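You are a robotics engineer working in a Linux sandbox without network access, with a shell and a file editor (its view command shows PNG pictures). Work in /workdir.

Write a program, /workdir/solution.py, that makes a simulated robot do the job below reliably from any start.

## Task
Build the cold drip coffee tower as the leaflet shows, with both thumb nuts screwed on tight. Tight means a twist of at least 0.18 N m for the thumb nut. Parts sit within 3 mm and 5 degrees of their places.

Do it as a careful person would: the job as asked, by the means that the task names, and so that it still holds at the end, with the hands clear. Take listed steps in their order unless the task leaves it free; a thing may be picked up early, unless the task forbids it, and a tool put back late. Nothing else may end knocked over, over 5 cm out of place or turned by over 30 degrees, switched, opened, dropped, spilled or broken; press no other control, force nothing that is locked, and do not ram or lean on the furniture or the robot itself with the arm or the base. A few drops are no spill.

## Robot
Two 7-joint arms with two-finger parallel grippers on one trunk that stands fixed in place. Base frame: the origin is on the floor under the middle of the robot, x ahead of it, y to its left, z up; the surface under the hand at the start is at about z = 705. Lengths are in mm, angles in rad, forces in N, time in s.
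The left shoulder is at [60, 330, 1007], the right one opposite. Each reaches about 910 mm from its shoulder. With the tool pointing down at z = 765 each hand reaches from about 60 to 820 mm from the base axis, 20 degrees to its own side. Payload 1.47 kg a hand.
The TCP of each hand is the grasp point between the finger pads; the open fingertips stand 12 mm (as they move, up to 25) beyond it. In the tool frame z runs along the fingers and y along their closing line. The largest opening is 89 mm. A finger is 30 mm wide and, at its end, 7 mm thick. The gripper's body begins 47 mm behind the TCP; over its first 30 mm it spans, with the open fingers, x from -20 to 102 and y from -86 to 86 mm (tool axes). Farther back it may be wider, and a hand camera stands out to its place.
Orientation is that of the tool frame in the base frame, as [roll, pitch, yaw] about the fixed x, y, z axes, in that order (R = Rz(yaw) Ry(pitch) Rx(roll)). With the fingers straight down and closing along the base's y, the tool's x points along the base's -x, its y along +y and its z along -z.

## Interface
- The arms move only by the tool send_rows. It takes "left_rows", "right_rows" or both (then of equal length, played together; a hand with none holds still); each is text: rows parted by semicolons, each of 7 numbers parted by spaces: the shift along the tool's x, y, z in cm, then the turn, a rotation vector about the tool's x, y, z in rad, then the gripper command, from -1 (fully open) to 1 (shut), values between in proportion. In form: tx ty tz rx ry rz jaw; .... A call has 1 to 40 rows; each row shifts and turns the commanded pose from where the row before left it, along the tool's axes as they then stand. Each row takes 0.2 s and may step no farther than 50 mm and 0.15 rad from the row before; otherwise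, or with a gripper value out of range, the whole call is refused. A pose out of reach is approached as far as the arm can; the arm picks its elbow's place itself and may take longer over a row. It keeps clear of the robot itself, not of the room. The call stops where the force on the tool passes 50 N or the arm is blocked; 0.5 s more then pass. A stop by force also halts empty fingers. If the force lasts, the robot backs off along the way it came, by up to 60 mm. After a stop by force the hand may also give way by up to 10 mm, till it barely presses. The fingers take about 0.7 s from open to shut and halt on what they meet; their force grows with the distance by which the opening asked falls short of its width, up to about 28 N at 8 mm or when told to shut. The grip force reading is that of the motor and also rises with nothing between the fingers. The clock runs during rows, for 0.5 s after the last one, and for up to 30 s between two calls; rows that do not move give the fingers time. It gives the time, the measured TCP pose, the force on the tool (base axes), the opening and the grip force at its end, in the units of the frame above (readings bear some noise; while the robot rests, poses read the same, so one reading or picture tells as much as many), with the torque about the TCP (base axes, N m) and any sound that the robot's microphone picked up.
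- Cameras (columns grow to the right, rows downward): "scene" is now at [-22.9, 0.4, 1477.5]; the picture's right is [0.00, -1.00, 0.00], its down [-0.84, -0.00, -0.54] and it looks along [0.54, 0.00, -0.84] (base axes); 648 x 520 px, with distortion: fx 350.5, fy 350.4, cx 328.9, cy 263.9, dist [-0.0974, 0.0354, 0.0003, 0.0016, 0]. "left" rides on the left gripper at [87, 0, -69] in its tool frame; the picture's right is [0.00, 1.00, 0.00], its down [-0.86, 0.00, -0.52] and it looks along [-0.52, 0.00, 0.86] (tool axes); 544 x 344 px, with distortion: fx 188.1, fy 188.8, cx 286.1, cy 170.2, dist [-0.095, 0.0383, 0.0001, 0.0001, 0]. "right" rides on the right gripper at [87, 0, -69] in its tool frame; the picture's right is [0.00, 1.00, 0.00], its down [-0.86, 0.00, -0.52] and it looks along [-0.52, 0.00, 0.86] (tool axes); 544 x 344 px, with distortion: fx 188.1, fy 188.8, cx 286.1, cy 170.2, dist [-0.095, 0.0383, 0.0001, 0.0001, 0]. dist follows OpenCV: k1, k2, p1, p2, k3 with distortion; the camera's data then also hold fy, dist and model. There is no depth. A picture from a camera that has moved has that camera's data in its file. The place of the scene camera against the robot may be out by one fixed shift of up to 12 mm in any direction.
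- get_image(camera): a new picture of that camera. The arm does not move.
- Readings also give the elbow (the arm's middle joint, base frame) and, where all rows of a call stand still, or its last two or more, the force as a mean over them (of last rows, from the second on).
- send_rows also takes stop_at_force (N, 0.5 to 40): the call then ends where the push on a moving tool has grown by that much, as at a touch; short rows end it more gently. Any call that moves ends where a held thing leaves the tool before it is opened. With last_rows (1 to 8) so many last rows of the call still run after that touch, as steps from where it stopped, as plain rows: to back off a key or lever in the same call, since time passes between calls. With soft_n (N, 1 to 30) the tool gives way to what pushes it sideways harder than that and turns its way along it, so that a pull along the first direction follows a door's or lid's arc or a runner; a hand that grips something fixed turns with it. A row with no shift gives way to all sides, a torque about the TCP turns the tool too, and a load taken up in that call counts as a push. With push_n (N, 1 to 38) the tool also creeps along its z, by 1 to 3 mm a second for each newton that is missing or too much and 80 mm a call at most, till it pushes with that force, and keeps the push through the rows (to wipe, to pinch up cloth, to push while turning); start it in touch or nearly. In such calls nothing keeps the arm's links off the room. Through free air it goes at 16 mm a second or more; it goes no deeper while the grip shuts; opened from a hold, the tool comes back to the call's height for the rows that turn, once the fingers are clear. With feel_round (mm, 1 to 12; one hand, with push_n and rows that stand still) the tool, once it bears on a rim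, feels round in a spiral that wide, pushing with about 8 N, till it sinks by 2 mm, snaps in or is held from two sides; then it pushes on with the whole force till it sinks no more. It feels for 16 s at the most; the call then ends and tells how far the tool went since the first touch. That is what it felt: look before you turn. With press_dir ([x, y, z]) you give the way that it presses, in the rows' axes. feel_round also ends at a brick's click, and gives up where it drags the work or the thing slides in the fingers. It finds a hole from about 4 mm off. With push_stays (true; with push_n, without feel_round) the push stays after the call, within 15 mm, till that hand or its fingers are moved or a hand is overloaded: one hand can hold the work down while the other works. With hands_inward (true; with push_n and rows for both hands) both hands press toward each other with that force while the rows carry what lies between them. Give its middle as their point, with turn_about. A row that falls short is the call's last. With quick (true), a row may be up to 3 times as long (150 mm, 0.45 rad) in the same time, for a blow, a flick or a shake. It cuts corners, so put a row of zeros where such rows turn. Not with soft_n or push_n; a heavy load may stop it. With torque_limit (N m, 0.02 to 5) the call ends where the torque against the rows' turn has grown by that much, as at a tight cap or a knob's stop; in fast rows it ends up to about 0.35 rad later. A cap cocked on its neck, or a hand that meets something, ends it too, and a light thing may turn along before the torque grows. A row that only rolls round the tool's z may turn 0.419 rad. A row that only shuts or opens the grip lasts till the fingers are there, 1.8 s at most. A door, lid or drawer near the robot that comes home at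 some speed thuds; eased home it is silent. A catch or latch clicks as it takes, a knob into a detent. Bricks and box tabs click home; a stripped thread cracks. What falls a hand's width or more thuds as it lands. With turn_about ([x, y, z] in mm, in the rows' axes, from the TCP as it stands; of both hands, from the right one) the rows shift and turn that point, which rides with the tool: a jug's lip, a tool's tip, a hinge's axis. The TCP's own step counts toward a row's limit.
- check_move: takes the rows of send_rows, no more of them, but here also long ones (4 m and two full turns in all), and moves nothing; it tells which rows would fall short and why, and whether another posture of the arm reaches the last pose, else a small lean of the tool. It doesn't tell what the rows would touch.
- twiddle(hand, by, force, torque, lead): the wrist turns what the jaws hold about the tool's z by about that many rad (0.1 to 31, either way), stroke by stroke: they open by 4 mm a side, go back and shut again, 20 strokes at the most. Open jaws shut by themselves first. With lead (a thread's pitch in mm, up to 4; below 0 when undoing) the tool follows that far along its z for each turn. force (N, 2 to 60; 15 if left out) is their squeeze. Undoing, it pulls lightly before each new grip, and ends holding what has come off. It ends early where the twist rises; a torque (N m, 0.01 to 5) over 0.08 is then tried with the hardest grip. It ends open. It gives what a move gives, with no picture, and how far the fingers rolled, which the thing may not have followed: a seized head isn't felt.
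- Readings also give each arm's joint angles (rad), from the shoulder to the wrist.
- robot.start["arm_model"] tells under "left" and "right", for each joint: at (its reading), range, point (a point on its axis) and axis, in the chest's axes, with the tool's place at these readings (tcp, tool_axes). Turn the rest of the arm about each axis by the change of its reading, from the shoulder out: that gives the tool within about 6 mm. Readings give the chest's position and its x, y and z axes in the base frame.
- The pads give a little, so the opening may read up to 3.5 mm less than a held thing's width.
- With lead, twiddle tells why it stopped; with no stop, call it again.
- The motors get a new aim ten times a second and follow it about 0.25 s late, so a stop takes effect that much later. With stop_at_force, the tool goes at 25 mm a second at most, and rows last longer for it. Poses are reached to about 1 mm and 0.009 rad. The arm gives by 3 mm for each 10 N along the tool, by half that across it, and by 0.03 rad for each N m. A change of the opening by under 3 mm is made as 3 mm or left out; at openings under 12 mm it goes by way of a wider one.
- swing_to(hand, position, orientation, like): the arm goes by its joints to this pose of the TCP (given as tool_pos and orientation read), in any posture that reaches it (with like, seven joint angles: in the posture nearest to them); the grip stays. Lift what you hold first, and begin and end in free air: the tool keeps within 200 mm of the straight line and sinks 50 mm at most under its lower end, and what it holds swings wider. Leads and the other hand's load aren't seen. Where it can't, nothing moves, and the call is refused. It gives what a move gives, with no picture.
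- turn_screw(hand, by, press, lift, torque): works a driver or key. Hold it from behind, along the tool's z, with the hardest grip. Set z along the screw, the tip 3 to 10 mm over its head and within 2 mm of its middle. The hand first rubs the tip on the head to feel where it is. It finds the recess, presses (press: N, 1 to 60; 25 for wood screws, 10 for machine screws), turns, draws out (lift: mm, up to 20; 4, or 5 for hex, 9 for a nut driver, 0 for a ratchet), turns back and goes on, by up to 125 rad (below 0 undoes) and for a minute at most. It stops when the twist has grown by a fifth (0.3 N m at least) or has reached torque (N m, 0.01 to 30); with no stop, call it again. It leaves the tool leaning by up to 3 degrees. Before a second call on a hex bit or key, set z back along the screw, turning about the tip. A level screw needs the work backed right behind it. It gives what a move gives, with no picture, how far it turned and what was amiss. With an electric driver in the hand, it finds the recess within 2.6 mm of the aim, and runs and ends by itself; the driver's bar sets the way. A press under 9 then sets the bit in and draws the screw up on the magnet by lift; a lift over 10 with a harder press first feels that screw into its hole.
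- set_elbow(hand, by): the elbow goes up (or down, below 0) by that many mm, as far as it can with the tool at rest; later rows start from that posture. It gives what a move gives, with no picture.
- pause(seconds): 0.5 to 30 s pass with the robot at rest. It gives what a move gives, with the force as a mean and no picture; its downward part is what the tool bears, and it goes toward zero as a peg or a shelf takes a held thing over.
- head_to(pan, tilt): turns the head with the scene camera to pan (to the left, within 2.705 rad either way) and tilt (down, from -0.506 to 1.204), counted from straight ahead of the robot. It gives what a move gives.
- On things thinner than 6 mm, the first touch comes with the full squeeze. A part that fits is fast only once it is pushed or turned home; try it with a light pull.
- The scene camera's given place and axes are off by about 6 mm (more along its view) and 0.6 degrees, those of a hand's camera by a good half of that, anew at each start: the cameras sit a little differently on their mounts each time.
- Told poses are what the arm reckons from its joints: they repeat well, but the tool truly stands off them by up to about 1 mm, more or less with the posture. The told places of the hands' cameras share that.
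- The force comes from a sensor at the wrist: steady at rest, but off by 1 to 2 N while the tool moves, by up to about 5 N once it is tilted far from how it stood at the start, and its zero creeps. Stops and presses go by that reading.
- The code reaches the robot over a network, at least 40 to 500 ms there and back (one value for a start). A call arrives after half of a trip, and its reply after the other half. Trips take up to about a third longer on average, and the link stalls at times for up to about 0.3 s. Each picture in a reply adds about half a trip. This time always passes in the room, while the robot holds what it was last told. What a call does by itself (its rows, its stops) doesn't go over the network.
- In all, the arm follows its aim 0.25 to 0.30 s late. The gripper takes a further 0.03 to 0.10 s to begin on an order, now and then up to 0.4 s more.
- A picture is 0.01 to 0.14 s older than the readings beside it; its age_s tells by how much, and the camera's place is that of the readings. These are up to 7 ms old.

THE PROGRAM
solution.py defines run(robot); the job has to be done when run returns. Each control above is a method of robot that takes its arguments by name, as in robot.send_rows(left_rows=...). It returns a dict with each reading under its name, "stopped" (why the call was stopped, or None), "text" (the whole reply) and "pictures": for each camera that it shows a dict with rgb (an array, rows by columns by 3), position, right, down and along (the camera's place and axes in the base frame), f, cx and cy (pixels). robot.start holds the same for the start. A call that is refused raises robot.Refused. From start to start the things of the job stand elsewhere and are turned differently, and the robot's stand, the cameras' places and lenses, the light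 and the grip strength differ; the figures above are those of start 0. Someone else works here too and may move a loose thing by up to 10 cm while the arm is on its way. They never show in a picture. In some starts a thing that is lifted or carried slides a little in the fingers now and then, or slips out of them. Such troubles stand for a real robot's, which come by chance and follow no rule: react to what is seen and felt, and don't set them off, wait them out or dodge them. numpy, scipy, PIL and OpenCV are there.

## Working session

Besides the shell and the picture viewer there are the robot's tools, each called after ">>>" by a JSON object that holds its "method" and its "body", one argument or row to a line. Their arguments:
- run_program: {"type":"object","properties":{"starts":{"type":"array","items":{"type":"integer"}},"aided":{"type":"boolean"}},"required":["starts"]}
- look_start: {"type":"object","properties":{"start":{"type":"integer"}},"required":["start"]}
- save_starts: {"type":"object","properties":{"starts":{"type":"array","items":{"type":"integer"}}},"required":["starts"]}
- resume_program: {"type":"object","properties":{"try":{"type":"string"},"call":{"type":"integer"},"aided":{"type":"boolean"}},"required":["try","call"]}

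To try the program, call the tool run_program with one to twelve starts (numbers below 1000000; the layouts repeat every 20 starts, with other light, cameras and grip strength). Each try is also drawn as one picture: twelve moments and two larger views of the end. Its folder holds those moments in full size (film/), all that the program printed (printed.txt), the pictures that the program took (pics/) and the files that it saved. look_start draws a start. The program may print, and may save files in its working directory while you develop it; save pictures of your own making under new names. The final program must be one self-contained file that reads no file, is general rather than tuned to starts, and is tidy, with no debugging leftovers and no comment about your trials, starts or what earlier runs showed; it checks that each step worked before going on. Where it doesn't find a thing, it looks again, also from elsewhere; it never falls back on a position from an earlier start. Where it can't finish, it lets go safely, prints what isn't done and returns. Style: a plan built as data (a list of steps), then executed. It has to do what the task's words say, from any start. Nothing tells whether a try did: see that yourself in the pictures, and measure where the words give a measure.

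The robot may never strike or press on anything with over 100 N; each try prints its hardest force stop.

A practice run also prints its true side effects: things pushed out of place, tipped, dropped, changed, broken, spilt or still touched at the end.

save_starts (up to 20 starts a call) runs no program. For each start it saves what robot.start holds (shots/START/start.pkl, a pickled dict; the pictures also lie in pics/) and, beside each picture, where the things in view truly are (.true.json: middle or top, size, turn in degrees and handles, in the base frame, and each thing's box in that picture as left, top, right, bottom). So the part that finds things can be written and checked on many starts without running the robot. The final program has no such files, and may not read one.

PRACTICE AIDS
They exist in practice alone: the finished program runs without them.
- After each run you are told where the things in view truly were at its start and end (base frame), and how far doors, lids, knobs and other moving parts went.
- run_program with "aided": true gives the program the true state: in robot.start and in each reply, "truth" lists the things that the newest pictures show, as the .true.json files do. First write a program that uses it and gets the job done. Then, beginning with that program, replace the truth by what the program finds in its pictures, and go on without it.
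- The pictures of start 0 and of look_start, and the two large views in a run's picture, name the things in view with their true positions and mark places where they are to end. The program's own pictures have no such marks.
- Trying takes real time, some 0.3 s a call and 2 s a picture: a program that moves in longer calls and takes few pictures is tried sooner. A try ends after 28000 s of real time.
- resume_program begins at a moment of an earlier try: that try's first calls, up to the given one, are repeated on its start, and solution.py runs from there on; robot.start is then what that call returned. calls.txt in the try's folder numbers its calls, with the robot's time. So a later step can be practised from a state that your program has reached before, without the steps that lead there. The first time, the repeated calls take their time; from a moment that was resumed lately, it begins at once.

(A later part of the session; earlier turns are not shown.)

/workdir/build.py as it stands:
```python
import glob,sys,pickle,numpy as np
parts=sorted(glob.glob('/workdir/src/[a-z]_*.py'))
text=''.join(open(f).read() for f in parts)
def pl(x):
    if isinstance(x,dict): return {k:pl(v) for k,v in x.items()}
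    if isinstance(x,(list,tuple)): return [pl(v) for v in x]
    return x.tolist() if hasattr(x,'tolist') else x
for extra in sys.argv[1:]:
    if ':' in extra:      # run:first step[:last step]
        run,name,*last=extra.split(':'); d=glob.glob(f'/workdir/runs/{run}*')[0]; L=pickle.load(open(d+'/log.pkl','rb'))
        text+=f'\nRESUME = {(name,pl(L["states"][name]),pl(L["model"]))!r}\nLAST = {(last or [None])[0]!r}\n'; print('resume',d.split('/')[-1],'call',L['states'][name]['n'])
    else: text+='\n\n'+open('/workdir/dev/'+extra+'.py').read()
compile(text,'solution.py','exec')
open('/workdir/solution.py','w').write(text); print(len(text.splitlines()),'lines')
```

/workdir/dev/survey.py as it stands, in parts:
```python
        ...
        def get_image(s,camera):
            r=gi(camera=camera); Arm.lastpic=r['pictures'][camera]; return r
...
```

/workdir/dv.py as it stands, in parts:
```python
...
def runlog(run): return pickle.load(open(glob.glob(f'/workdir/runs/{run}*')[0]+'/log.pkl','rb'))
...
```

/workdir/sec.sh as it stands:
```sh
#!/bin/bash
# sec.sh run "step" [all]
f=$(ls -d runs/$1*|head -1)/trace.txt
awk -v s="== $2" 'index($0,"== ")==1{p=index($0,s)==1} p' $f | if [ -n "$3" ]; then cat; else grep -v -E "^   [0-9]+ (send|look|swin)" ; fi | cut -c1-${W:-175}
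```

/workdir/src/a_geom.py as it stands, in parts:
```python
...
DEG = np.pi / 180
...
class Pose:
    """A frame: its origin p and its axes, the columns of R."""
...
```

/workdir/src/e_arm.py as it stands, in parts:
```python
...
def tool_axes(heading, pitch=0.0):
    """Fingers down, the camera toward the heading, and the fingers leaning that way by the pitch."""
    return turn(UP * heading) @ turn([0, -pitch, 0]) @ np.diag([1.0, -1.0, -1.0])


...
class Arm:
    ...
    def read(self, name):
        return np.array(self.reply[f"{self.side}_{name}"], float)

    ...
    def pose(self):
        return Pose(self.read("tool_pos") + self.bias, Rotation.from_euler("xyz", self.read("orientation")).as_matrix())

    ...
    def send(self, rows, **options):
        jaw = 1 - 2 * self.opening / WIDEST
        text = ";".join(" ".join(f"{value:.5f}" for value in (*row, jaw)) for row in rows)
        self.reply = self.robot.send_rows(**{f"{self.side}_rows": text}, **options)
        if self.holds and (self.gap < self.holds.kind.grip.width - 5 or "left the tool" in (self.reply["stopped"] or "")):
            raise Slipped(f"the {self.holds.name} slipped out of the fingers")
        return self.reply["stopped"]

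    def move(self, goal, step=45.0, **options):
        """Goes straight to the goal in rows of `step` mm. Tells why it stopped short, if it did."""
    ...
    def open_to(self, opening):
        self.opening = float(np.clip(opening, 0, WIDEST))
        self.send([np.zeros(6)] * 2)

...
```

```bash
cd /workdir && grep SCREW runs/018_start0/trace.txt | cut -c1-230
```

```text
SCREW start [ 462.7 -108.9  999.2] hd 13.8 j7 0.2 F[ 0.  -0.5  0.4] T[ 10.   0. -10.]  [([462, -110, 798.0], -90, 0), ([462, -109, 919.0], 90, 0), ([462, -109, 979.0], -70, 0)]
SCREW roll [ 462.2 -109.5  999.2] hd -72.2 j7 1.7 F[ 0.2 -0.7 -0.1] T[-20.  80.  10.]  [([462, -110, 798.0], -91, 0), ([463, -108, 920.0], 86, 1), ([463, -107, 979.0], -156, 1)]
SCREW roll 0 [ 462.5 -109.5  999. ] hd -74.5 j7 1.8 F[-0.4 -1.1  0.3] T[-10. 110.   0.]  [([463, -109, 798.0], -92, 1), ([463, -108, 920.0], 85, 1), ([463, -107, 979.0], 56, 1)]
SCREW roll 4 [ 462.2 -109.2  999.1] hd -74.6 j7 1.8 F[ 0.2 -0.9  0.1] T[-10.  60. -10.]  [([462, -109, 798.0], -92, 1), ([463, -108, 920.0], 84, 1), ([463, -107, 977.0], -178, 1)]
SCREW roll 8 [ 461.9 -108.9  999.1] hd -74.8 j7 1.8 F[-0.4 -1.   0.2] T[ 20. 110.  10.]  [([463, -109, 798.0], -92, 1), ([463, -108, 920.0], 84, 1), ([463, -107, 975.0], -51, 1)]
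SCREW roll 12 [ 462.3 -109.1  999. ] hd -74.3 j7 1.8 F[-0.2 -1.   0.3] T[-20. 100. -10.]  [([463, -109, 798.0], -92, 1), ([463, -108, 920.0], 84, 1), ([463, -107, 972.0], 77, 1)]
SCREW roll 13 [ 462.2 -109.3  999.3] hd -74.0 j7 1.8 F[-0.2 -1.1  0.3] T[-20.  70.  30.] stopped in row 19 (r [([462, -108, 798.0], -92, 1), ([463, -107, 920.0], 84, 0), ([463, -107, 972.0], -71, 0)]
SCREW tighten [ 462.2 -109.6  999.3] hd -76.0 j7 1.8 F[ 0.2 -1.4  0.2] T[10. 90. 70.]  [([462, -109, 798.0], -92, 1), ([463, -107, 920.0], 84, 0), ([463, -107, 972.0], -73, 0)]
SCREW tighten [ 462.1 -109.3  999.5] hd -78.4 j7 1.9 F[-0.1 -1.5  0.2] T[ 10.  30. 110.]  [([462, -108, 798.0], -93, 1), ([462, -107, 920.0], 83, 0), ([463, -107, 972.0], -76, 0)]
SCREW tighten [ 462.  -109.7  999.5] hd -80.6 j7 1.9 F[ 0.  -1.6  0.2] T[ 10.  40. 140.]  [([462, -109, 798.0], -93, 1), ([462, -107, 920.0], 82, 0), ([463, -107, 972.0], -78, 0)]
SCREW tighten [ 461.7 -109.5  999.7] hd -82.6 j7 1.9 F[-0.2 -1.3  0.1] T[-60.  50. 190.]  [([462, -109, 798.0], -93, 1), ([462, -107, 920.0], 82, 0), ([462, -107, 972.0], -80, 0)]
SCREW tighten [ 462.  -109.4  999.8] hd -85.0 j7 2.0 F[ 0.  -1.6  0.4] T[-40.   0. 190.]  [([462, -109, 798.0], -93, 1), ([463, -107, 920.0], 82, 0), ([463, -107, 973.0], -80, 0)]
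SCREW tighten [ 461.9 -109.3  999.8] hd -87.1 j7 2.0 F[ 0.  -1.8  2.5] T[ 20.  50. 210.]  [([462, -109, 798.0], -93, 1), ([463, -107, 920.0], 81, 0), ([463, -107, 973.0], -81, 0)]
SCREW tighten [ 462.2 -109.3  999.8] hd -89.7 j7 2.1 F[ 0.1 -1.1  0.1] T[-60.  50. 220.]  [([462, -109, 798.0], -93, 1), ([463, -108, 920.0], 81, 0), ([463, -108, 973.0], -82, 0)]
SCREW tighten [ 462.4 -109.2  999.9] hd -91.7 j7 2.1 F[-0.2 -1.8  2.4] T[ 20.  40. 250.]  [([462, -109, 798.0], -93, 1), ([463, -108, 920.0], 81, 0), ([463, -108, 973.0], -83, 0)]
SCREW tighten [ 462.1 -109.1 1000. ] hd -94.3 j7 2.1 F[-0.1 -2.2  0.8] T[-60.  20. 250.]  [([462, -109, 798.0], -93, 1), ([463, -108, 920.0], 81, 0), ([463, -108, 973.0], -83, 0)]
SCREW tighten [ 462.1 -109.2 1000. ] hd -96.5 j7 2.2 F[ 0.2 -1.8  2.7] T[ 10. 100. 290.]  [([462, -109, 798.0], -94, 1), ([463, -108, 920.0], 81, 0), ([463, -108, 973.0], -84, 0)]
SCREW tighten [ 462.  -109.4 1000. ] hd -98.9 j7 2.2 F[ 0.  -1.7  2.9] T[ 20.  50. 270.]  [([462, -109, 798.0], -94, 1), ([463, -109, 920.0], 81, 0), ([463, -109, 973.0], -85, 0)]
SCREW tighten [ 462.  -109.4  999.9] hd -100.8 j7 2.2 F[ 0.  -1.4  2.7] T[ 10.  50. 250.]  [([462, -109, 798.0], -94, 0), ([463, -109, 920.0], 81, 0), ([463, -109, 972.0], -85, 0)]
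SCREW tighten [ 462.4 -109.1 1000.1] hd -103.1 j7 2.3 F[-0.3 -1.4  2.7] T[  0.  70. 230.]  [([462, -109, 798.0], -93, 1), ([463, -109, 920.0], 81, 0), ([463, -109, 972.0], -85, 0)]
SCREW tighten [ 462.4 -109.3 1000.2] hd -105.6 j7 2.3 F[-0.2 -1.5  3. ] T[-30.  20. 210.]  [([462, -109, 798.0], -93, 1), ([463, -109, 920.0], 81, 0), ([463, -109, 972.0], -85, 0)]
SCREW tighten [ 462.4 -109.4 1000.3] hd -108.0 j7 2.4 F[-0.2 -1.5  3. ] T[ 20.  90. 230.]  [([462, -109, 798.0], -93, 1), ([463, -109, 920.0], 81, 0), ([463, -109, 972.0], -85, 0)]
SCREW tighten [ 462.4 -109.2 1000.4] hd -110.4 j7 2.4 F[-0.2 -1.3  3. ] T[-30. 110. 240.]  [([462, -109, 798.0], -93, 1), ([463, -109, 920.0], 81, 0), ([463, -109, 972.0], -86, 0)]
SCREW tighten [ 462.3 -109.3 1000.4] hd -112.3 j7 2.4 F[-0.3 -1.5  2.7] T[ 40.  60. 260.]  [([462, -109, 798.0], -93, 0), ([463, -109, 920.0], 81, 0), ([463, -109, 972.0], -86, 0)]
SCREW tighten [ 462.  -109.6 1000.3] hd -114.9 j7 2.5 F[-0.1 -1.2  2.6] T[  0.  70. 260.]  [([462, -109, 798.0], -94, 0), ([462, -109, 920.0], 81, 0), ([463, -110, 972.0], -87, 0)]
SCREW tighten [ 462.1 -109.3 1000.3] hd -117.0 j7 2.5 F[ 0.  -1.5  2.8] T[ 60.  40. 220.]  [([462, -109, 798.0], -93, 0), ([462, -109, 920.0], 81, 0), ([462, -110, 972.0], -87, 0)]
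SCREW tighten [ 462.2 -109.3 1000.1] hd -119.6 j7 2.6 F[-0.1 -0.9  2.5] T[  0. -40. 180.]  [([462, -110, 798.0], -93, 0), ([462, -110, 920.0], 82, 0), ([462, -110, 972.0], -86, 0)]
SCREW open [ 462.2 -109.2  999.2] hd -120.1 j7 2.6 F[ 0.1 -0.4  0.3] T[ 50.   0. -20.]  [([462, -110, 797.0], -92, 0), ([462, -110, 919.0], 87, 0), ([462, -110, 972.0], -81, 0)]
SCREW shut [ 462.2 -109.2  999.2] hd -120.1 j7 2.6 F[ 0.2 -0.3  0. ] T[ 40.  20. -20.]  [([462, -110, 797.0], -92, 0), ([462, -110, 919.0], 87, 0), ([462, -110, 972.0], -81, 0)]
SCREW back [ 462.3 -109.2  999.3] hd -119.1 j7 2.6 F[ 0.  -0.4  0.3] T[ 80. -10. -50.]  [([462, -110, 798.0], -92, 0), ([462, -110, 919.0], 88, 0), ([462, -110, 972.0], -80, 0)]
SCREW back [ 462.3 -109.2  999.4] hd -118.0 j7 2.5 F[ 0.1 -1.   0.6] T[130. -10. -60.]  [([462, -110, 798.0], -91, 0), ([462, -110, 919.0], 89, 0), ([463, -110, 972.0], -79, 0)]
SCREW back [ 462.4 -109.3  999.6] hd -116.8 j7 2.5 F[ 0.  -0.8  0.6] T[ 70. -30. -60.]  [([462, -110, 798.0], -91, 0), ([463, -110, 920.0], 90, 0), ([463, -110, 972.0], -78, 0)]
SCREW back [ 462.4 -109.4  999.7] hd -115.7 j7 2.5 F[ 0.4 -0.8  0.8] T[ 60.  30. -70.]  [([462, -110, 798.0], -91, 0), ([463, -110, 920.0], 91, 0), ([463, -110, 972.0], -77, 0)]
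SCREW back [ 462.6 -108.6  999.9] hd -114.5 j7 2.5 F[ 0.5 -1.2  1.8] T[ 10. 100. -90.]  [([463, -109, 798.0], -90, 0), ([463, -109, 920.0], 93, 1), ([463, -110, 972.0], -75, 1)]
SCREW open [ 461.7 -108.8  999.1] hd -114.0 j7 2.5 F[ 0.3 -0.1  0.2] T[-10.  50. -20.]  [([463, -110, 797.0], -91, 0), ([462, -110, 919.0], 87, 0), ([462, -110, 972.0], -81, 0)]
SCREW shut [ 461.8 -108.9  999.1] hd -114.0 j7 2.5 F[ 0.  -0.3  0.3] T[40. 20. 10.]  [([462, -110, 797.0], -91, 0), ([462, -110, 919.0], 87, 0), ([462, -110, 972.0], -81, 0)]
SCREW again [ 461.7 -108.9  999.3] hd -115.1 j7 2.5 F[ 0.2 -0.4  0.5] T[40. 40. 30.]  [([462, -110, 798.0], -91, 0), ([462, -110, 919.0], 86, 0), ([462, -110, 972.0], -82, 0)]
SCREW again [ 461.7 -108.9  999.5] hd -116.4 j7 2.5 F[-0.2 -0.8  0.2] T[60.  0. 50.]  [([462, -110, 798.0], -92, 0), ([462, -110, 920.0], 84, 0), ([462, -110, 972.0], -84, 0)]
SCREW again [ 461.7 -109.   999.6] hd -117.3 j7 2.5 F[ 0.  -0.8  0.1] T[50. 10. 70.]  [([462, -110, 798.0], -93, 0), ([462, -110, 920.0], 83, 0), ([462, -110, 972.0], -85, 0)]
SCREW again [ 461.9 -109.2  999.9] hd -118.5 j7 2.6 F[-0.1 -0.9  0.1] T[ 40.  20. 160.]  [([462, -110, 798.0], -93, 0), ([462, -110, 920.0], 82, 0), ([462, -110, 972.0], -86, 0)]
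SCREW again [ 462.  -109.2 1000. ] hd -119.7 j7 2.6 F[ 0.1 -1.1  2.5] T[ 30.  40. 190.]  [([462, -110, 798.0], -93, 0), ([462, -110, 920.0], 82, 0), ([462, -110, 972.0], -86, 0)]
SCREW again [ 461.7 -109.5 1000. ] hd -120.6 j7 2.6 F[ 0.2 -0.7  0.8] T[ 10.  40. 200.]  [([462, -110, 798.0], -93, 0), ([462, -110, 920.0], 82, 0), ([462, -110, 972.0], -87, 0)]
SCREW again [ 462.  -109.4 1000. ] hd -121.8 j7 2.6 F[ 0.1 -0.9  2.6] T[ 40.  10. 200.]  [([462, -110, 798.0], -93, 0), ([462, -110, 920.0], 81, 1), ([462, -110, 972.0], -87, 1)]
SCREW start [462.6  29.2 997.7] hd 30.1 j7 0.2 F[ 0.  -0.4  0.6] T[ 30.   0. -10.]  [([463, 30, 797.0], 0, 0), ([463, 30, 919.0], 1, 0), ([463, 30, 979.0], -63, 0)]
SCREW roll [462.2  28.4 997.3] hd -55.5 j7 1.7 F[ 0.  -0.2 -0.2] T[ 30. -10. -10.]  [([463, 30, 797.0], 0, 0), ([463, 30, 919.0], -4, 0), ([463, 30, 979.0], -148, 0)]
SCREW roll 0 [462.6  28.3 997.3] hd -74.5 j7 2.0 F[-0.2 -0.3  0.1] T[ 20. -30.   0.]  [([463, 30, 798.0], -3, 0), ([463, 30, 920.0], -6, 0), ([463, 29, 979.0], 63, 0)]
SCREW roll 4 [462.5  28.8 997.3] hd -74.4 j7 2.0 F[ 0.  -0.2  0.2] T[ 30.   0. -10.]  [([463, 30, 797.0], -3, 0), ([463, 30, 919.0], -6, 0), ([463, 30, 976.0], -171, 0)]
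SCREW roll 8 [461.9  28.6 997.4] hd -74.1 j7 2.0 F[ 0.3 -0.1  0.2] T[ 30. -70. -10.]  [([462, 30, 798.0], -3, 0), ([462, 29, 920.0], -6, 1), ([463, 29, 975.0], -46, 1)]
SCREW roll 12 [462.   28.7 997.2] hd -74.7 j7 2.0 F[-0.5  0.3  0.2] T[-30. -90.   0.]  [([463, 30, 798.0], -3, 0), ([463, 29, 919.0], -6, 0), ([463, 29, 972.0], 80, 0)]
SCREW roll 13 [461.7  28.7 997.1] hd -73.9 j7 2.0 F[-0.2 -0.1 -0.1] T[ 30. -10. -50.] stopped in row 19 (r [([463, 30, 798.0], -3, 0), ([463, 30, 919.0], -6, 0), ([463, 30, 972.0], -68, 0)]
SCREW tighten [461.7  28.8 997. ] hd -75.9 j7 2.1 F[-0.2 -0.4  0.2] T[ 30. -50.  80.]  [([463, 30, 797.0], -3, 0), ([463, 30, 919.0], -7, 0), ([463, 30, 972.0], -69, 0)]
SCREW tighten [461.7  28.9 997. ] hd -78.3 j7 2.1 F[-0.2 -0.2  0. ] T[ 40. -60. 100.]  [([463, 30, 797.0], -3, 0), ([463, 30, 919.0], -7, 0), ([463, 30, 972.0], -70, 0)]
SCREW tighten [461.7  29.  997. ] hd -80.4 j7 2.1 F[0.1 0.  0. ] T[  0. -10. 130.]  [([463, 30, 798.0], -3, 0), ([463, 30, 919.0], -7, 0), ([463, 30, 972.0], -71, 0)]
SCREW tighten [461.6  29.  997. ] hd -82.5 j7 2.2 F[ 0.1 -0.2  0.4] T[ 10. -10. 140.]  [([463, 30, 798.0], -3, 0), ([463, 30, 919.0], -7, 0), ([463, 30, 972.0], -72, 0)]
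SCREW tighten [461.6  29.1 996.9] hd -84.8 j7 2.2 F[ 0.  -0.4  0. ] T[ 40. -20. 180.]  [([463, 30, 798.0], -3, 0), ([463, 30, 919.0], -8, 0)]
SCREW tighten [461.6  29.1 996.9] hd -87.0 j7 2.3 F[-0.1 -0.7  0. ] T[ 70. -50. 200.]  [([463, 30, 798.0], -3, 0), ([463, 30, 919.0], -8, 0)]
SCREW tighten [461.5  29.1 996.8] hd -89.5 j7 2.3 F[-0.1 -0.6 -0.1] T[ 40. -50. 200.]  [([463, 30, 798.0], -3, 0), ([463, 30, 919.0], -8, 0)]
SCREW tighten [461.5  29.1 996.8] hd -91.6 j7 2.3 F[-0.3 -0.7  0. ] T[ 60. -70. 200.]  [([463, 30, 798.0], -3, 0), ([463, 30, 919.0], -8, 0)]
SCREW tighten [461.5  29.1 996.8] hd -94.2 j7 2.4 F[-0.2 -0.5  0.2] T[ 50. -40. 160.]  [([463, 30, 798.0], -3, 0), ([463, 30, 919.0], -8, 0)]
SCREW tighten [461.4  29.1 996.8] hd -96.4 j7 2.4 F[-0.2 -0.3 -0.2] T[ 20. -40. 150.]  [([463, 30, 798.0], -3, 0), ([463, 30, 919.0], -8, 0)]
SCREW tighten [461.4  29.1 996.8] hd -98.7 j7 2.5 F[ 0.1 -0.3 -0.1] T[ 10.   0. 150.]  [([463, 30, 798.0], -3, 0), ([463, 30, 919.0], -7, 0)]
SCREW tighten [461.4  29.1 996.8] hd -101.1 j7 2.5 F[-0.2 -0.6 -0.1] T[ 50. -60. 150.]  [([463, 30, 798.0], -3, 0), ([463, 30, 919.0], -7, 0), ([462, 30, 972.0], -75, 0)]
SCREW tighten [461.3  29.  996.7] hd -103.6 j7 2.5 F[-0.1 -0.7  0.1] T[ 50. -20.  70.]  [([463, 30, 797.0], -3, 0), ([463, 30, 919.0], -7, 0), ([462, 30, 972.0], -74, 0)]
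SCREW tighten [461.3  29.1 996.7] hd -105.7 j7 2.6 F[-0.1 -0.5 -0.2] T[ 50. -50.  90.]  [([463, 30, 797.0], -3, 0), ([463, 30, 919.0], -7, 0), ([462, 30, 972.0], -74, 0)]
SCREW tighten [461.3  29.1 996.7] hd -108.2 j7 2.6 F[-0.1 -0.3 -0.1] T[ 30. -40. 100.]  [([463, 30, 797.0], -3, 0), ([463, 30, 919.0], -7, 0), ([462, 30, 972.0], -74, 0)]
SCREW tighten [461.2  29.1 996.7] hd -110.5 j7 2.7 F[-0.2 -0.4  0.1] T[ 50. -60. 120.]  [([463, 30, 798.0], -3, 0), ([463, 30, 919.0], -7, 0), ([462, 30, 972.0], -75, 0)]
SCREW tighten [461.4  28.5 996.8] hd -112.5 j7 2.7 F[ 0.1  0.1 -0.1] T[ 90. -90. 180.]  [([463, 30, 798.0], -3, 0), ([463, 30, 919.0], -7, 0), ([463, 30, 972.0], -75, 0)]
SCREW tighten [461.4  28.6 996.8] hd -114.7 j7 2.7 F[-0.3 -0.2 -0.3] T[ 30. -60. 190.]  [([463, 30, 798.0], -3, 0), ([463, 30, 919.0], -8, 0), ([463, 30, 972.0], -75, 0)]
SCREW tighten [461.3  28.4 996.7] hd -116.9 j7 2.8 F[-0.1 -0.7 -0.2] T[ 70. -20. 190.]  [([463, 30, 798.0], -3, 0), ([463, 30, 919.0], -8, 0), ([463, 30, 972.0], -75, 0)]
SCREW tighten [461.3  28.3 996.7] hd -119.4 j7 2.8 F[ 0.  -0.3  0. ] T[-20.  10. 160.]  [([463, 30, 798.0], -3, 0), ([463, 30, 919.0], -8, 0), ([463, 30, 972.0], -75, 0)]
SCREW open [461.3  28.3 996.7] hd -119.9 j7 2.8 F[-0.1  0.1  0. ] T[-40. -30. -30.]  [([463, 30, 798.0], -3, 0), ([463, 30, 919.0], -6, 0), ([463, 30, 972.0], -74, 0)]
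SCREW shut [461.9  28.6 996.9] hd -119.9 j7 2.8 F[-0.1  0.3  0.1] T[-10. -80. -10.]  [([463, 30, 798.0], -3, 0), ([463, 30, 919.0], -6, 0), ([463, 30, 972.0], -74, 0)]
SCREW back [461.8  28.8 996.9] hd -119.0 j7 2.8 F[-0.5  0.2  0.1] T[  0. -10. -90.]  [([463, 30, 798.0], -2, 0), ([463, 30, 919.0], -5, 0), ([463, 30, 972.0], -73, 0)]
SCREW back [461.7  28.9 997. ] hd -117.5 j7 2.8 F[-0.2  0.2 -0.1] T[  0.  30. -90.]  [([462, 30, 798.0], -1, 0), ([462, 30, 919.0], -3, 0), ([463, 30, 972.0], -71, 0)]
SCREW back [461.7  29.  997.1] hd -116.7 j7 2.8 F[-0.2  0.1  0. ] T[ 10.  20. -90.]  [([462, 30, 798.0], -1, 0), ([462, 30, 920.0], -2, 1), ([463, 30, 972.0], -70, 1)]
SCREW back [461.9  29.1 997.1] hd -115.4 j7 2.7 F[-0.7  0.   0.1] T[  50.   80. -180.]  [([462, 30, 798.0], 0, 0), ([462, 30, 920.0], -2, 1), ([463, 30, 972.0], -70, 1)]
SCREW back [462.1  28.9 997.2] hd -114.3 j7 2.7 F[-0.3 -0.4  0.4] T[  70.   50. -190.]  [([462, 30, 798.0], 0, 1), ([462, 30, 920.0], -1, 1), ([463, 30, 972.0], -69, 1)]
SCREW open [461.6  28.7 996.7] hd -114.0 j7 2.7 F[-0.1 -0.4  0.1] T[ 40. -20. -30.]  [([463, 30, 797.0], -2, 0), ([463, 30, 919.0], -5, 0), ([463, 30, 972.0], -73, 0)]
SCREW shut [461.7  28.7 996.7] hd -114.0 j7 2.7 F[-0.1 -0.2  0.3] T[ 30. -20. -20.]  [([463, 30, 798.0], -2, 0), ([463, 30, 919.0], -5, 0), ([463, 30, 972.0], -73, 0)]
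SCREW again [461.7  28.8 996.8] hd -114.9 j7 2.7 F[0.3 0.  0.1] T[  0. -40.  50.]  [([463, 30, 798.0], -3, 0), ([463, 30, 919.0], -6, 0), ([463, 30, 972.0], -74, 0)]
SCREW again [461.6  29.1 996.8] hd -116.0 j7 2.8 F[0.1 0.1 0.2] T[ 10. -60. 150.]  [([463, 30, 798.0], -3, 0), ([463, 30, 919.0], -7, 0), ([463, 30, 972.0], -75, 0)]
SCREW again [461.6  29.1 996.8] hd -117.2 j7 2.8 F[-0.1 -0.1  0. ] T[ 20. -60. 180.]  [([463, 30, 798.0], -3, 0), ([463, 30, 919.0], -7, 0), ([463, 30, 972.0], -75, 0)]
SCREW again [461.6  29.1 996.8] hd -118.3 j7 2.8 F[ 0.  -0.4  0. ] T[ 30. -10. 160.]  [([463, 30, 798.0], -3, 0), ([463, 30, 919.0], -7, 0), ([463, 30, 972.0], -76, 0)]
SCREW again [461.5  29.  996.8] hd -119.5 j7 2.8 F[ 0.  -0.6 -0.2] T[ 20. -10. 160.]  [([463, 30, 798.0], -3, 0), ([463, 30, 919.0], -7, 0), ([463, 30, 972.0], -76, 0)]
SCREW again [461.5  29.  996.7] hd -120.7 j7 2.8 F[-0.1 -0.5 -0.3] T[ 20. -20. 150.]  [([463, 30, 798.0], -3, 0), ([463, 30, 919.0], -7, 0), ([463, 30, 972.0], -76, 0)]
SCREW again [461.4  29.  996.7] hd -121.8 j7 2.9 F[-0.2 -0.3 -0.1] T[ 10. -20. 130.]  [([463, 30, 798.0], -3, 0), ([463, 30, 919.0], -7, 0), ([463, 30, 972.0], -76, 0)]
```

View /workdir/runs/018_start0/film.png

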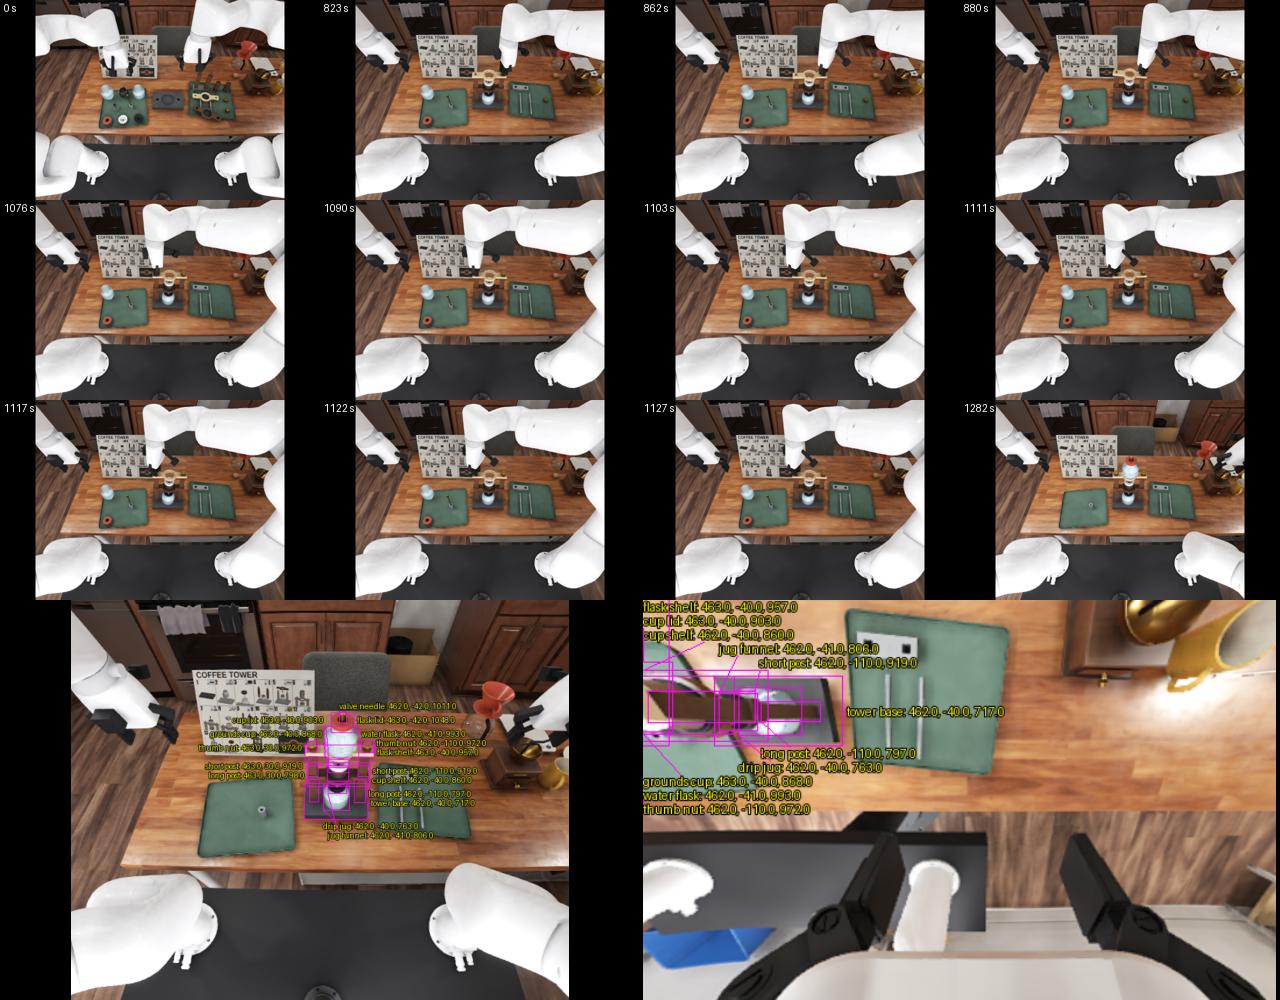

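```bash
cd /workdir && ./sec.sh 018 "first thumb nut" all | head -50; ./sec.sh 018 "first short post" | head -60; grep -A1 twid runs/014*/trace.txt | cut -c1-400; python3 - <<'EOF'
from dv import *
L=runlog('018'); print([t for t in L['views'][-8]['truth'] if 'nut' in t['name']])
EOF
```

```text
== first thumb nut at call 407
  choose ('right', 0, -13, 14)
   408 send r [ 388.7 -423.6 1017.4] F[ 0.  -0.3  0.2] T[ 20.  10. -10.] gap 88.9 j6 1.3 el 1292   
   409 send r [ 388.4 -423.3  836.2] F[ 0.3 -0.1  0.1] T[  0.  60. -20.] gap 88.9 j6 0.7 el 1304   
   410 send r [ 388.3 -423.4  836.1] F[ 0.3 -0.4  0.1] T[ 50.  60. -20.] gap 42.6 j6 0.7 el 1304   
   411 look
  track first thumb nut True moved [ 0.6 -1.  -0.1] [ 388.3 -424.7  709.2] y-12.0 t[-0. -0.] [0.52, 0.52, 0.52] true [-0.3 -0.3 -0.2] 0
   412 send r [ 388.2 -423.1  765.9] F[ 0.2 -0.6  0.1] T[ 70.  40. -20.] gap 42.6 j6 0.4 el 1298 {'stop_at_force': 6}  
   413 look
  track first thumb nut True moved [ 0.2 -0.5 -0.1] [ 388.5 -425.2  709.1] y-4.5 t[-0. -0.] [0.51, 0.7, 0.54] true [-0.5  0.2 -0.1] 0
   414 send r [ 389.5 -424.6  738.2] F[ 0.  -0.5  0.3] T[ 70.  10. -10.] gap 42.6 j6 0.3 el 1290 {'stop_at_force': 6}  
   415 look
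  track first thumb nut True moved [-0.1 -0.1 -0.1] [ 388.3 -425.3  709. ] y-7.1 t[-0. -0.] [0.45, 0.69, 0.45] true [-0.3  0.3  0. ] 0
   416 send r [ 389.4 -424.6  738. ] F[ 0.  -0.5  0.3] T[ 70.   0. -10.] gap 25.5 j6 0.3 el 1290   
   417 look
   418 send r [ 389.8 -424.3  763. ] F[ 0.2 -0.4 -0.5] T[ 50.  40. -10.] gap 25.5 j6 0.4 el 1297   
   419 send r [ 389.8 -425.5 1019.4] F[ 0.2 -0.4 -0.4] T[ 50.  40. -10.] gap 25.5 j6 1.3 el 1292   
   420 send r [ 394.6 -125.1 1045. ] F[ 0.2 -0.4 -0.3] T[ 40.  40. -20.] gap 25.5 j6 1.3 el 1296   
   421 look
  held d [0. 0. 0.] [0. 0. 0.] is [ 393.4 -126.2 1015.7] y13.6 t[ 0.  -0.3] 0.71 0.71  true [0.6 0.3 0.3] 0
  seat d [0.1 0.8 0. ] [ 461.3 -109.2  961.4] y88.5 t[0. 0.] 
   422 send r [ 463.3 -108.4 1045.3] F[ 0.  -0.6 -0.3] T[ 80.  10. -10.] gap 25.5 j6 1.3 el 1302   
   423 send r [ 462.5 -108.6 1020.2] F[ 0.1 -0.2 -0.5] T[ 20.  10. -20.] gap 25.5 j6 1.3 el 1302   
   424 look
  held d [0. 0. 0.] [0. 0. 0.] is [ 461.3 -110.1  991.2] y13.5 t[0.  0.2] 0.77 0.78  true [ 0.7  1.1 -0.2] 0
  seat d [ 0.1 -0.2 -0. ] [ 461.4 -109.4  961.4] y87.4 t[0. 0.] 
   425 send r [ 462.8 -107.6 1020.4] F[ 0.2 -0.3 -0.3] T[ 30.  40. -10.] gap 25.5 j6 1.3 el 1302   
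   426 send r [ 462.4 -108.1 1008.9] F[-0.1 -0.5 -0.4] T[ 60.   0. -20.] gap 25.5 j6 1.2 el 1302   
   427 look
  held d [0. 0. 0.] [0. 0. 0.] is [ 461.1 -109.2  980. ] y13.5 t[0.  0.2] 0.77 0.76  true [-0.1  0.1  0. ] 0
  seat d [ 0.  -0.1 -0. ] [ 461.4 -109.5  961.4] y86.6 t[0. 0.] 
   428 send r [ 462.6 -108.1 1002.5] F[ 0.1 -0.2  0. ] T[ 20.  10. -10.] gap 25.5 j6 1.2 el 1302 {'stop_at_force': 3}  
  lined up, off [-0.1  0.4 -0.9]
   429 send r [ 463.3 -108.2  999. ] F[ 0.  -0.5  0.4] T[ 10.   0. -10.] gap 25.5 j6 1.2 el 1302 {'stop_at_force': 3} stopped in row 7 (right hand): the force on the tool chan
  lowered to 8.6 for -2.5 STOP
SCREW start [ 462.7 -108.9  999.2] hd 13.8 j7 0.2 F[ 0.  -0.5  0.4] T[ 10.   0. -10.]  [([462, -110, 798.0], -90, 0), ([462, -109, 919.0], 90, 0), ([462, -109, 979.0], -70, 0)
   432 send r [ 462.8 -108.8  999. ] F[ 0.2 -0.7 -0.1] T[-20.  80.  10.] gap 25.5 j6 1.2 el 1302 {'torque_limit': 0.1}  
SCREW roll [ 462.2 -109.5  999.2] hd -72.2 j7 1.7 F[ 0.2 -0.7 -0.1] T[-20.  80.  10.]  [([462, -110, 798.0], -91, 0), ([463, -108, 920.0], 86, 1), ([463, -107, 979.0], -156, 1
   435 send r [ 462.6 -107.7  998.8] F[ 0.4 -0.3  0. ] T[30. 80.  0.] gap 33.8 j6 1.2 el 1302   
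   436 send r [ 462.7 -107.6  998.8] F[ 0.3 -0.4  0.1] T[ 50.  50. -10.] gap 33.8 j6 1.2 el 1302   
   437 send r [ 463.  -108.4  998.9] F[ 0.  -0.2  0.3] T[ 40.  30. -20.] gap 25.8 j6 1.2 el 1302   
   438 send r [ 463.1 -108.8  998.8] F[-0.4 -1.1  0.3] T[-10. 110.   0.] gap 25.8 j6 1.2 el 1302 {'torque_limit': 0.08}  
SCREW roll 0 [ 462.5 -109.5  999. ] hd -74.5 j7 1.8 F[-0.4 -1.1  0.3] T[-10. 110.   0.]  [([463, -109, 798.0], -92, 1), ([463, -108, 920.0], 85, 1), ([463, -107, 979.0], 56, 1
   441 send r [ 463.2 -108.3  998.8] F[ 0.2 -0.5 -0.1] T[ 60.  50. -20.] gap 33.8 j6 1.2 el 1302   
   442 send r [ 463.3 -108.1  998.9] F[ 0.1 -0.4  0.2] T[50. 30.  0.] gap 33.8 j6 1.2 el 1302   
   443 send r [ 463.3 -108.   998.9] F[ 0.  -0.4  0.2] T[60.  0.  0.] gap 25.8 j6 1.2 el 1302   
   444 send r [ 462.4 -108.6  998.8] F[-0.5 -0.8  0.3] T[  0. 100.   0.] gap 25.8 j6 1.2 el 1302 {'torque_limit': 0.08}  
   445 send r [ 462.9 -108.5  998.9] F[-0.2 -0.3  0.2] T[ 30. -30. -10.] gap 33.8 j6 1.2 el 1302   
   446 send r [ 462.8 -108.7  999.1] F[-0.1 -0.5 -0.2] T[ 70.   0. -20.] gap 33.8 j6 1.2 el 1302   
   447 send r [ 462.9 -108.6  999.1] F[-0.1 -0.4  0.1] T[ 60. -10. -10.] gap 25.5 j6 1.2 el 1302   
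== first short post at call 274
  choose ('right', 0, -97, 89)
  track first short post True moved [ 0.2 -0.1 -0.1] [ 551.5 -448.   708.1] y-97.0 t[ 0.  -0.1] [0.48, 0.11, 0.47] true [0.5 0.1 0.4] 0
  track first short post True moved [-0.1 -0.1 -0.2] [ 551.4 -448.1  708. ] y-97.3 t[ 0.  -0.2] [0.37, 0.14, 0.38] true [0.5 0.2 0.5] 0
  track first short post True moved [-0.2  0.  -0.1] [ 551.2 -448.   707.9] y-96.7 t[ 0.  -0.2] [0.3, 0.04, 0.06] true [0.8 0.2 0.6] 0
  held d [0. 0. 0.] [0. 0. 0.] is [ 461.3 -110.7  924.1] y88.3 t[-0.  -0.2] 0.7 0.7  true [0.7 0.9 1.4] 0
  seat d [-0.7  1.3 -0. ] [ 460.2 -108.8  865. ] y88.3 t[0. 0.] 
  held d [0. 0. 0.] [0. 0. 0.] is [ 459.8 -109.1  899.8] y88.3 t[0.  0.2] 0.69 0.69  true [1.2 0.9 1.7] 0
  seat d [ 0.1  0.1 -0. ] [ 460.4 -108.8  865. ] y87.9 t[0. 0.] 
  held d [0. 0. 0.] [0. 0. 0.] is [ 460.1 -108.6  887.2] y87.8 t[-0.  -0.3] 0.69 0.69  true [0.9 0.9 1.3] 0
  seat d [-0.  0.  0.] [ 460.3 -108.7  865. ] y87.7 t[0. 0.] 
  lined up, off [0.2 0.1 0. ]
  lowered to 13.6 for -2.5 STOP
  held d [0. 0. 0.] [0. 0. 0.] is [ 460.9 -108.4  881.9] y87.8 t[-0.  -0.3] 0.65 0.65  true [1.2 1.6 1.6] 0
  lined up, off [-0.3  0.3 -0.1]
  lowered to 13.7 for -2.5 STOP
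  held d [0. 0. 0.] [0. 0. 0.] is [ 458.6 -108.3  881.6] y87.8 t[-0.  -0.3] 0.64 0.64  true [1.4 1.6 0.9] 0
  lined up, off [ 0.3  0.4 -0.1]
  lowered to 13.5 for -2.5 STOP
  held d [0. 0. 0.] [0. 0. 0.] is [ 461.1 -109.4  882. ] y87.8 t[-0.  -0.3] 0.67 0.66  true [0.9 1.7 1.5] 0
  lined up, off [-0.6  0.4 -0.4]
  lowered to 13.4 for -2.5 STOP
  held d [0. 0. 0.] [0. 0. 0.] is [ 460.1 -107.2  882.4] y87.8 t[-0.  -0.3] 0.67 0.67  true [1.  1.5 1.1] 0
  lined up, off [-0.2 -0.8 -0.2]
  lowered to 13.6 for -2.5 STOP
  held d [0. 0. 0.] [0. 0. 0.] is [ 461.1 -109.2  882.3] y87.8 t[-0.  -0.3] 0.64 0.64  true [1.  1.5 1.2] 0
  lined up, off [-0.5  0.2 -0.9]
  lowered to 14.0 for -2.5 STOP
  held d [0. 0. 0.] [0. 0. 0.] is [ 458.9 -109.5  881.5] y87.8 t[-0.  -0.3] 0.67 0.66  true [1.1 0.7 1. ] 0
  lined up, off [-0.5  0.4  0.2]
  lowered to 13.7 for -2.5 STOP
  held d [0. 0. 0.] [0. 0. 0.] is [ 458.6 -107.5  882. ] y87.8 t[-0.  -0.3] 0.68 0.68  true [0.5 1.8 1.5] 0
  lined up, off [0.  0.3 0.8]
  lowered to 13.5 for -2.5 STOP
  held d [0. 0. 0.] [0. 0. 0.] is [ 462.  -109.3  882.2] y87.8 t[-0.  -0.3] 0.69 0.69  true [1.  1.6 1.3] 0
  lined up, off [-0.5 -0.6  0.8]
  lowered to 13.7 for -2.5 STOP
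  held d [0. 0. 0.] [0. 0. 0.] is [ 461.  -107.9  881.6] y87.8 t[-0.  -0.3] 0.63 0.63  true [1.  1.2 1.9] 0
  lined up, off [-0.3 -0.2  0.1]
  lowered to 13.5 for -2.5 STOP
  held d [0. 0. 0.] [0. 0. 0.] is [ 458.  -109.1  882.5] y87.8 t[-0.  -0.3] 0.67 0.68  true [1.  1.4 1. ] 0
  lined up, off [-0.1 -0.5 -0.4]
  lowered to -0.7 for -2.5 STOP
  placed [ 461.1 -110.2  864.6] y88.5 t[0.1 0.2] off [ 0.8 -1.5 -0.4] [0.34] true [0.8 0.1 0.9] 0
[{'name': 'thumb nut', 'centre': [462.0, -110.0, 972.0], 'size': [26.0, 26.0, 18.0], 'yaw': -81.0, 'tilt': 0, 'foot_top_z': [963.0, 981.0]}, {'name': 'thumb nut', 'centre': [463.0, 30.0, 972.0], 'size': [26.0, 26.0, 18.0], 'yaw': -74.0, 'tilt': 0, 'foot_top_z': [963.0, 981.0]}]
```

```bash
cd /workdir && cat > dev/lab.py <<'EOF'
np.set_printoptions(precision=1, suppress=True, linewidth=200)
class Lab:
    def __init__(s, robot):
        s.robot = robot
        s.a = a = Arm.__new__(Arm); a.robot, a.side, a.reply, a.bias, a.holds, a.opening = robot, 'right', robot.start, np.zeros(3), None, 0.0
        s.p0 = a.pose.p; s.out = []
    def truth(s, tag, stop=None, look=True):
        a = s.a
        T = s.robot.get_image(camera='scene').get('truth', []) if look else []
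        if look and len([t for t in T if abs(t['centre'][1] - s.p0[1]) < 10]) < 3: T += s.robot.get_image(camera='right').get('truth', [])
        T = {(t['name'][:5]): ([int(c) for c in t['centre']], int(t['yaw']), t['tilt']) for t in T if abs(t['centre'][1] - s.p0[1]) < 10}
        s.out.append(f'{tag} {a.pose.p} hd {a.pose.yaw / DEG:.1f} F{a.force} Tz {a.read("ft_torque")[2]:.2f} g{a.read("grip_force")} {(stop or "")[15:70]} {[v for k, v in sorted(T.items())]}')
    def roll(s, by, step=0.3, **k):
        n = int(np.ceil(abs(by) / step))
        return s.a.send([[0, 0, 0, 0, 0, by / n]] * n + [np.zeros(6)], **k)
    def regrip(s, z, heading=1.3):
        a = s.a; a.open_to(34); s.roll(-(heading - a.pose.yaw), 0.41)
        a.move(Pose((*s.p0[:2], z), tool_axes(heading))); a.open_to(0)
    def twiddle(s, **k):
        s.a.reply = r = s.robot.twiddle(hand='right', **k)
        s.out.append('   ' + str(k) + ' | '.join(l for l in r['text'].splitlines() if not l.startswith(('left', 'right', 'chest', 'head', 'clock'))))
def run(robot):
    lab = Lab(robot)
    try: experiment(lab, lab.a)
    finally: open('lab.txt', 'w').write('\n'.join(lab.out) + '\n')
EOF
cat > dev/x.py <<'EOF'
def experiment(L, a):
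    L.truth('start'); z = L.p0[2] - 2; turned = 0
    for k in range(20):
        if k: L.regrip(z - turned * 1.25 / 2 / np.pi)
        h = a.pose.yaw
        s = L.roll(h + 1.3, 0.2, push_n=8, torque_limit=0.1); turned += h - a.pose.yaw
        L.truth(f'roll {k}', s, look=bool(s) or k % 3 == 0)
        if s: break
    L.regrip(z - turned * 1.25 / 2 / np.pi, 0.3); L.truth('regripped')
    L.twiddle(by=2, force=28, torque=0.3); L.truth('tw')
    L.twiddle(by=2, force=60, torque=0.45); L.truth('tw')
    L.twiddle(by=2, force=60, torque=0.7); L.truth('tw')
EOF
python3 build.py lab x
```

```text
1180 lines
```

>>> {"method": "resume_program", "body": {
  "try": "018_start0",
  "call": 429,
  "aided": true
}}

```text
start 0: the program ran to its end; ended at 850 s after 73 calls; force stops 0; side effects: none; picture: runs/019_start0/film.png
truly, at the start (base frame, mm): tower base middle [462.0, -40.0, 717.0], turned -90.0 degrees; long post middle [575.0, -240.0, 792.0], turned -96.0 degrees; short post middle [560.0, -379.0, 762.0], turned -96.0 degrees; long post middle [568.0, -309.0, 792.0], turned -96.0 degrees; short post middle [552.0, -448.0, 762.0], turned -96.0 degrees; drip jug middle [513.0, 155.0, 749.0], turned -84.0 degrees; jug funnel middle [330.0, 142.0, 719.0], turned -84.0 degrees; cup shelf middle [364.0, -285.0, 723.0], turned 60.0 degrees; grounds cup middle [506.0, 257.0, 741.0], turned -84.0 degrees; sieve disc middle [404.0, 296.0, 734.0], turned -84.0 degrees; cup lid middle [320.0, 237.0, 719.0], turned -84.0 degrees; flask shelf middle [489.0, -295.0, 723.0], turned -96.0 degrees; water flask middle [491.0, 358.0, 761.0], turned -84.0 degrees; valve needle middle [417.0, 198.0, 775.0], turned -84.0 degrees; flask lid middle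 [310.0, 331.0, 719.0], turned -84.0 degrees; thumb nut middle [388.0, -425.0, 718.0], turned -96.0 degrees
truly, at the end (base frame, mm): tower base middle [462.0, -40.0, 717.0], turned -90.0 degrees; long post middle [462.0, -110.0, 797.0], turned -92.0 degrees; short post middle [462.0, 30.0, 919.0], turned -2.0 degrees; long post middle [463.0, 30.0, 798.0], turned -1.0 degrees; short post middle [462.0, -110.0, 919.0], turned 84.0 degrees; drip jug middle [462.0, -40.0, 763.0], turned -112.0 degrees; jug funnel middle [462.0, -41.0, 806.0], turned -99.0 degrees; cup shelf middle [462.0, -40.0, 860.0], turned 90.0 degrees; grounds cup middle [463.0, -40.0, 868.0], turned -164.0 degrees; sieve disc middle [464.0, -41.0, 865.0], turned -113.0 degrees; cup lid middle [464.0, -40.0, 903.0], turned -148.0 degrees; flask shelf middle [462.0, -40.0, 957.0], turned -90.0 degrees; water flask middle [491.0, 358.0, 761.0], turned -84.0 degrees; valve needle middle [417.0, 198.0, 775.0], turned -84.0 degrees; flask lid middle [310.0, 331.0, 719.0], turned -84.0 degrees; thumb nut middle [462.0, -110.0, 972.0], turned 88.0 degrees
```

```bash
cd /workdir && cat runs/019*/lab.txt
```

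```text
start [ 463.3 -108.1  999. ] hd 13.8 F[ 0.  -0.5  0.4] Tz -0.01 g27.1  [([462, -110, 798], -90, 0), ([462, -109, 919], 90, 0), ([462, -109, 979], -70, 0)]
roll 0 [ 463.7 -108.5  998.5] hd -74.4 F[-0.4 -1.7  6.4] Tz 0.00 g27.8  [([462, -110, 798], -90, 0), ([463, -108, 919], 87, 1), ([464, -107, 979], -157, 1)]
roll 1 [ 464.  -108.1  996.3] hd -74.5 F[-0.5 -2.2  6.5] Tz 0.01 g28.0  []
roll 2 [ 464.1 -108.1  995.9] hd -74.3 F[-0.7 -2.3  8.3] Tz 0.01 g27.6  []
roll 3 [ 464.6 -107.3  994.7] hd -74.3 F[-1.  -2.4  8.1] Tz 0.02 g27.5  [([463, -109, 798], -91, 1), ([464, -106, 920], 86, 1), ([464, -105, 978], 117, 1)]
roll 4 [ 464.7 -108.7  994.2] hd -74.7 F[-0.5 -2.1  8.5] Tz 0.01 g27.8  []
roll 5 [ 464.1 -108.9  993.3] hd -74.4 F[-0.6 -2.2  7.9] Tz 0.01 g28.1  []
roll 6 [ 465.3 -108.7  993.5] hd -74.5 F[-0.8 -1.8  7.7] Tz 0.00 g28.0  [([463, -109, 798], -91, 1), ([465, -108, 919], 85, 1), ([465, -108, 976], 33, 1)]
roll 7 [ 464.6 -108.6  992.8] hd -74.4 F[-0.7 -2.   7.8] Tz 0.01 g28.1  []
roll 8 [ 464.  -108.4  992.3] hd -74.6 F[-0.3 -2.1  8. ] Tz 0.00 g28.0  []
roll 9 [ 464.4 -108.8  992.7] hd -74.6 F[-0.6 -1.8  8. ] Tz 0.02 g27.2  [([463, -109, 798], -92, 1), ([464, -108, 919], 85, 1), ([464, -107, 974], -52, 1)]
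roll 10 [ 464.5 -109.3  990.8] hd -74.4 F[-1.  -2.5  8.1] Tz 0.00 g27.8  []
roll 11 [ 464.5 -111.   989.1] hd -22.4 F[ 0.4 -0.9  1.7] Tz -0.02 g27.9 9 (right hand): the torque grew by the amount asked; th [([459, -109, 798], -91, 2), ([454, -107, 920], 89, 3), ([451, -106, 974], 69, 3)]
regripped [ 463.2 -108.7  991.2] hd 17.1 F[ 0.2 -0.2 -0.3] Tz -0.03 g27.8  [([462, -110, 797], -91, 0), ([462, -109, 919], 88, 0), ([462, -109, 973], 68, 0)]
   {'by': 2, 'force': 28, 'torque': 0.3}fingers rolled: 2.007 | strokes: 2
tw [ 464.1 -108.3  991.4] hd -97.5 F[ 0.1 -0.4  0.2] Tz -0.01 g0.1  [([462, -110, 797], -91, 0), ([462, -110, 919], 86, 0), ([462, -110, 973], -46, 0)]
   {'by': 2, 'force': 60, 'torque': 0.45}fingers rolled: 2.007 | strokes: 3
tw [ 463.7 -108.8  991.3] hd -91.0 F[ 0.2 -0.1  0.3] Tz -0.02 g0.1  [([462, -110, 797], -92, 0), ([462, -110, 919], 85, 0), ([462, -110, 972], -159, 0)]
   {'by': 2, 'force': 60, 'torque': 0.7}fingers rolled: 2.007 | strokes: 3
tw [ 464.4 -109.   991.1] hd -84.8 F[ 0.2 -0.3  0.3] Tz -0.02 g0.0  [([462, -110, 797], -92, 0), ([462, -110, 919], 84, 0), ([462, -110, 972], 88, 0)]
```

```bash
cd /workdir && ./sec.sh 018 "second thumb nut" all | grep -B3 -A2 "SCREW start" | cut -c1-120; cat > dev/x.py <<'EOF'
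def experiment(L, a):
    L.truth('start'); z = L.p0[2] - 1; turned = 0
    for k in range(20):
        if k: L.regrip(z - turned * 1.25 / 2 / np.pi)
        h = a.pose.yaw
        s = L.roll(h + 1.3, 0.2, torque_limit=0.08); turned += h - a.pose.yaw
        L.truth(f'roll {k}', s, look=bool(s))
        if s: break
    L.regrip(z - turned * 1.25 / 2 / np.pi, 0.0); L.truth('regripped')
    for k in range(6):
        L.roll(-0.05, 0.025); L.truth('back')
    for k in range(10):
        L.roll(0.05, 0.025); L.truth('on')
    a.open_to(34); L.truth('open')
    L.twiddle(by=2, force=28, torque=0.3); L.truth('tw')
    L.twiddle(by=2, force=60, torque=0.45); L.truth('tw')
    L.twiddle(by=2, force=60, torque=0.7); L.truth('tw')
EOF
python3 build.py lab x
```

```text
  lined up, off [ 0.1 -0.4 -0.2]
   634 send r [463.   30.1 998. ] F[ 0.  -0.4  0.6] T[ 30.   0. -10.] gap 25.8 j6 1.3 el 1280 {'stop_at_force': 3} stopp
  lowered to 6.9 for -2.5 STOP
SCREW start [462.6  29.2 997.7] hd 30.1 j7 0.2 F[ 0.  -0.4  0.6] T[ 30.   0. -10.]  [([463, 30, 797.0], 0, 0), ([463, 30
   637 send r [462.6  29.3 997.6] F[ 0.  -0.2 -0.2] T[ 30. -10. -10.] gap 25.8 j6 1.2 el 1282 {'torque_limit': 0.1}  
SCREW roll [462.2  28.4 997.3] hd -55.5 j7 1.7 F[ 0.  -0.2 -0.2] T[ 30. -10. -10.]  [([463, 30, 797.0], 0, 0), ([463, 30
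1185 lines
```

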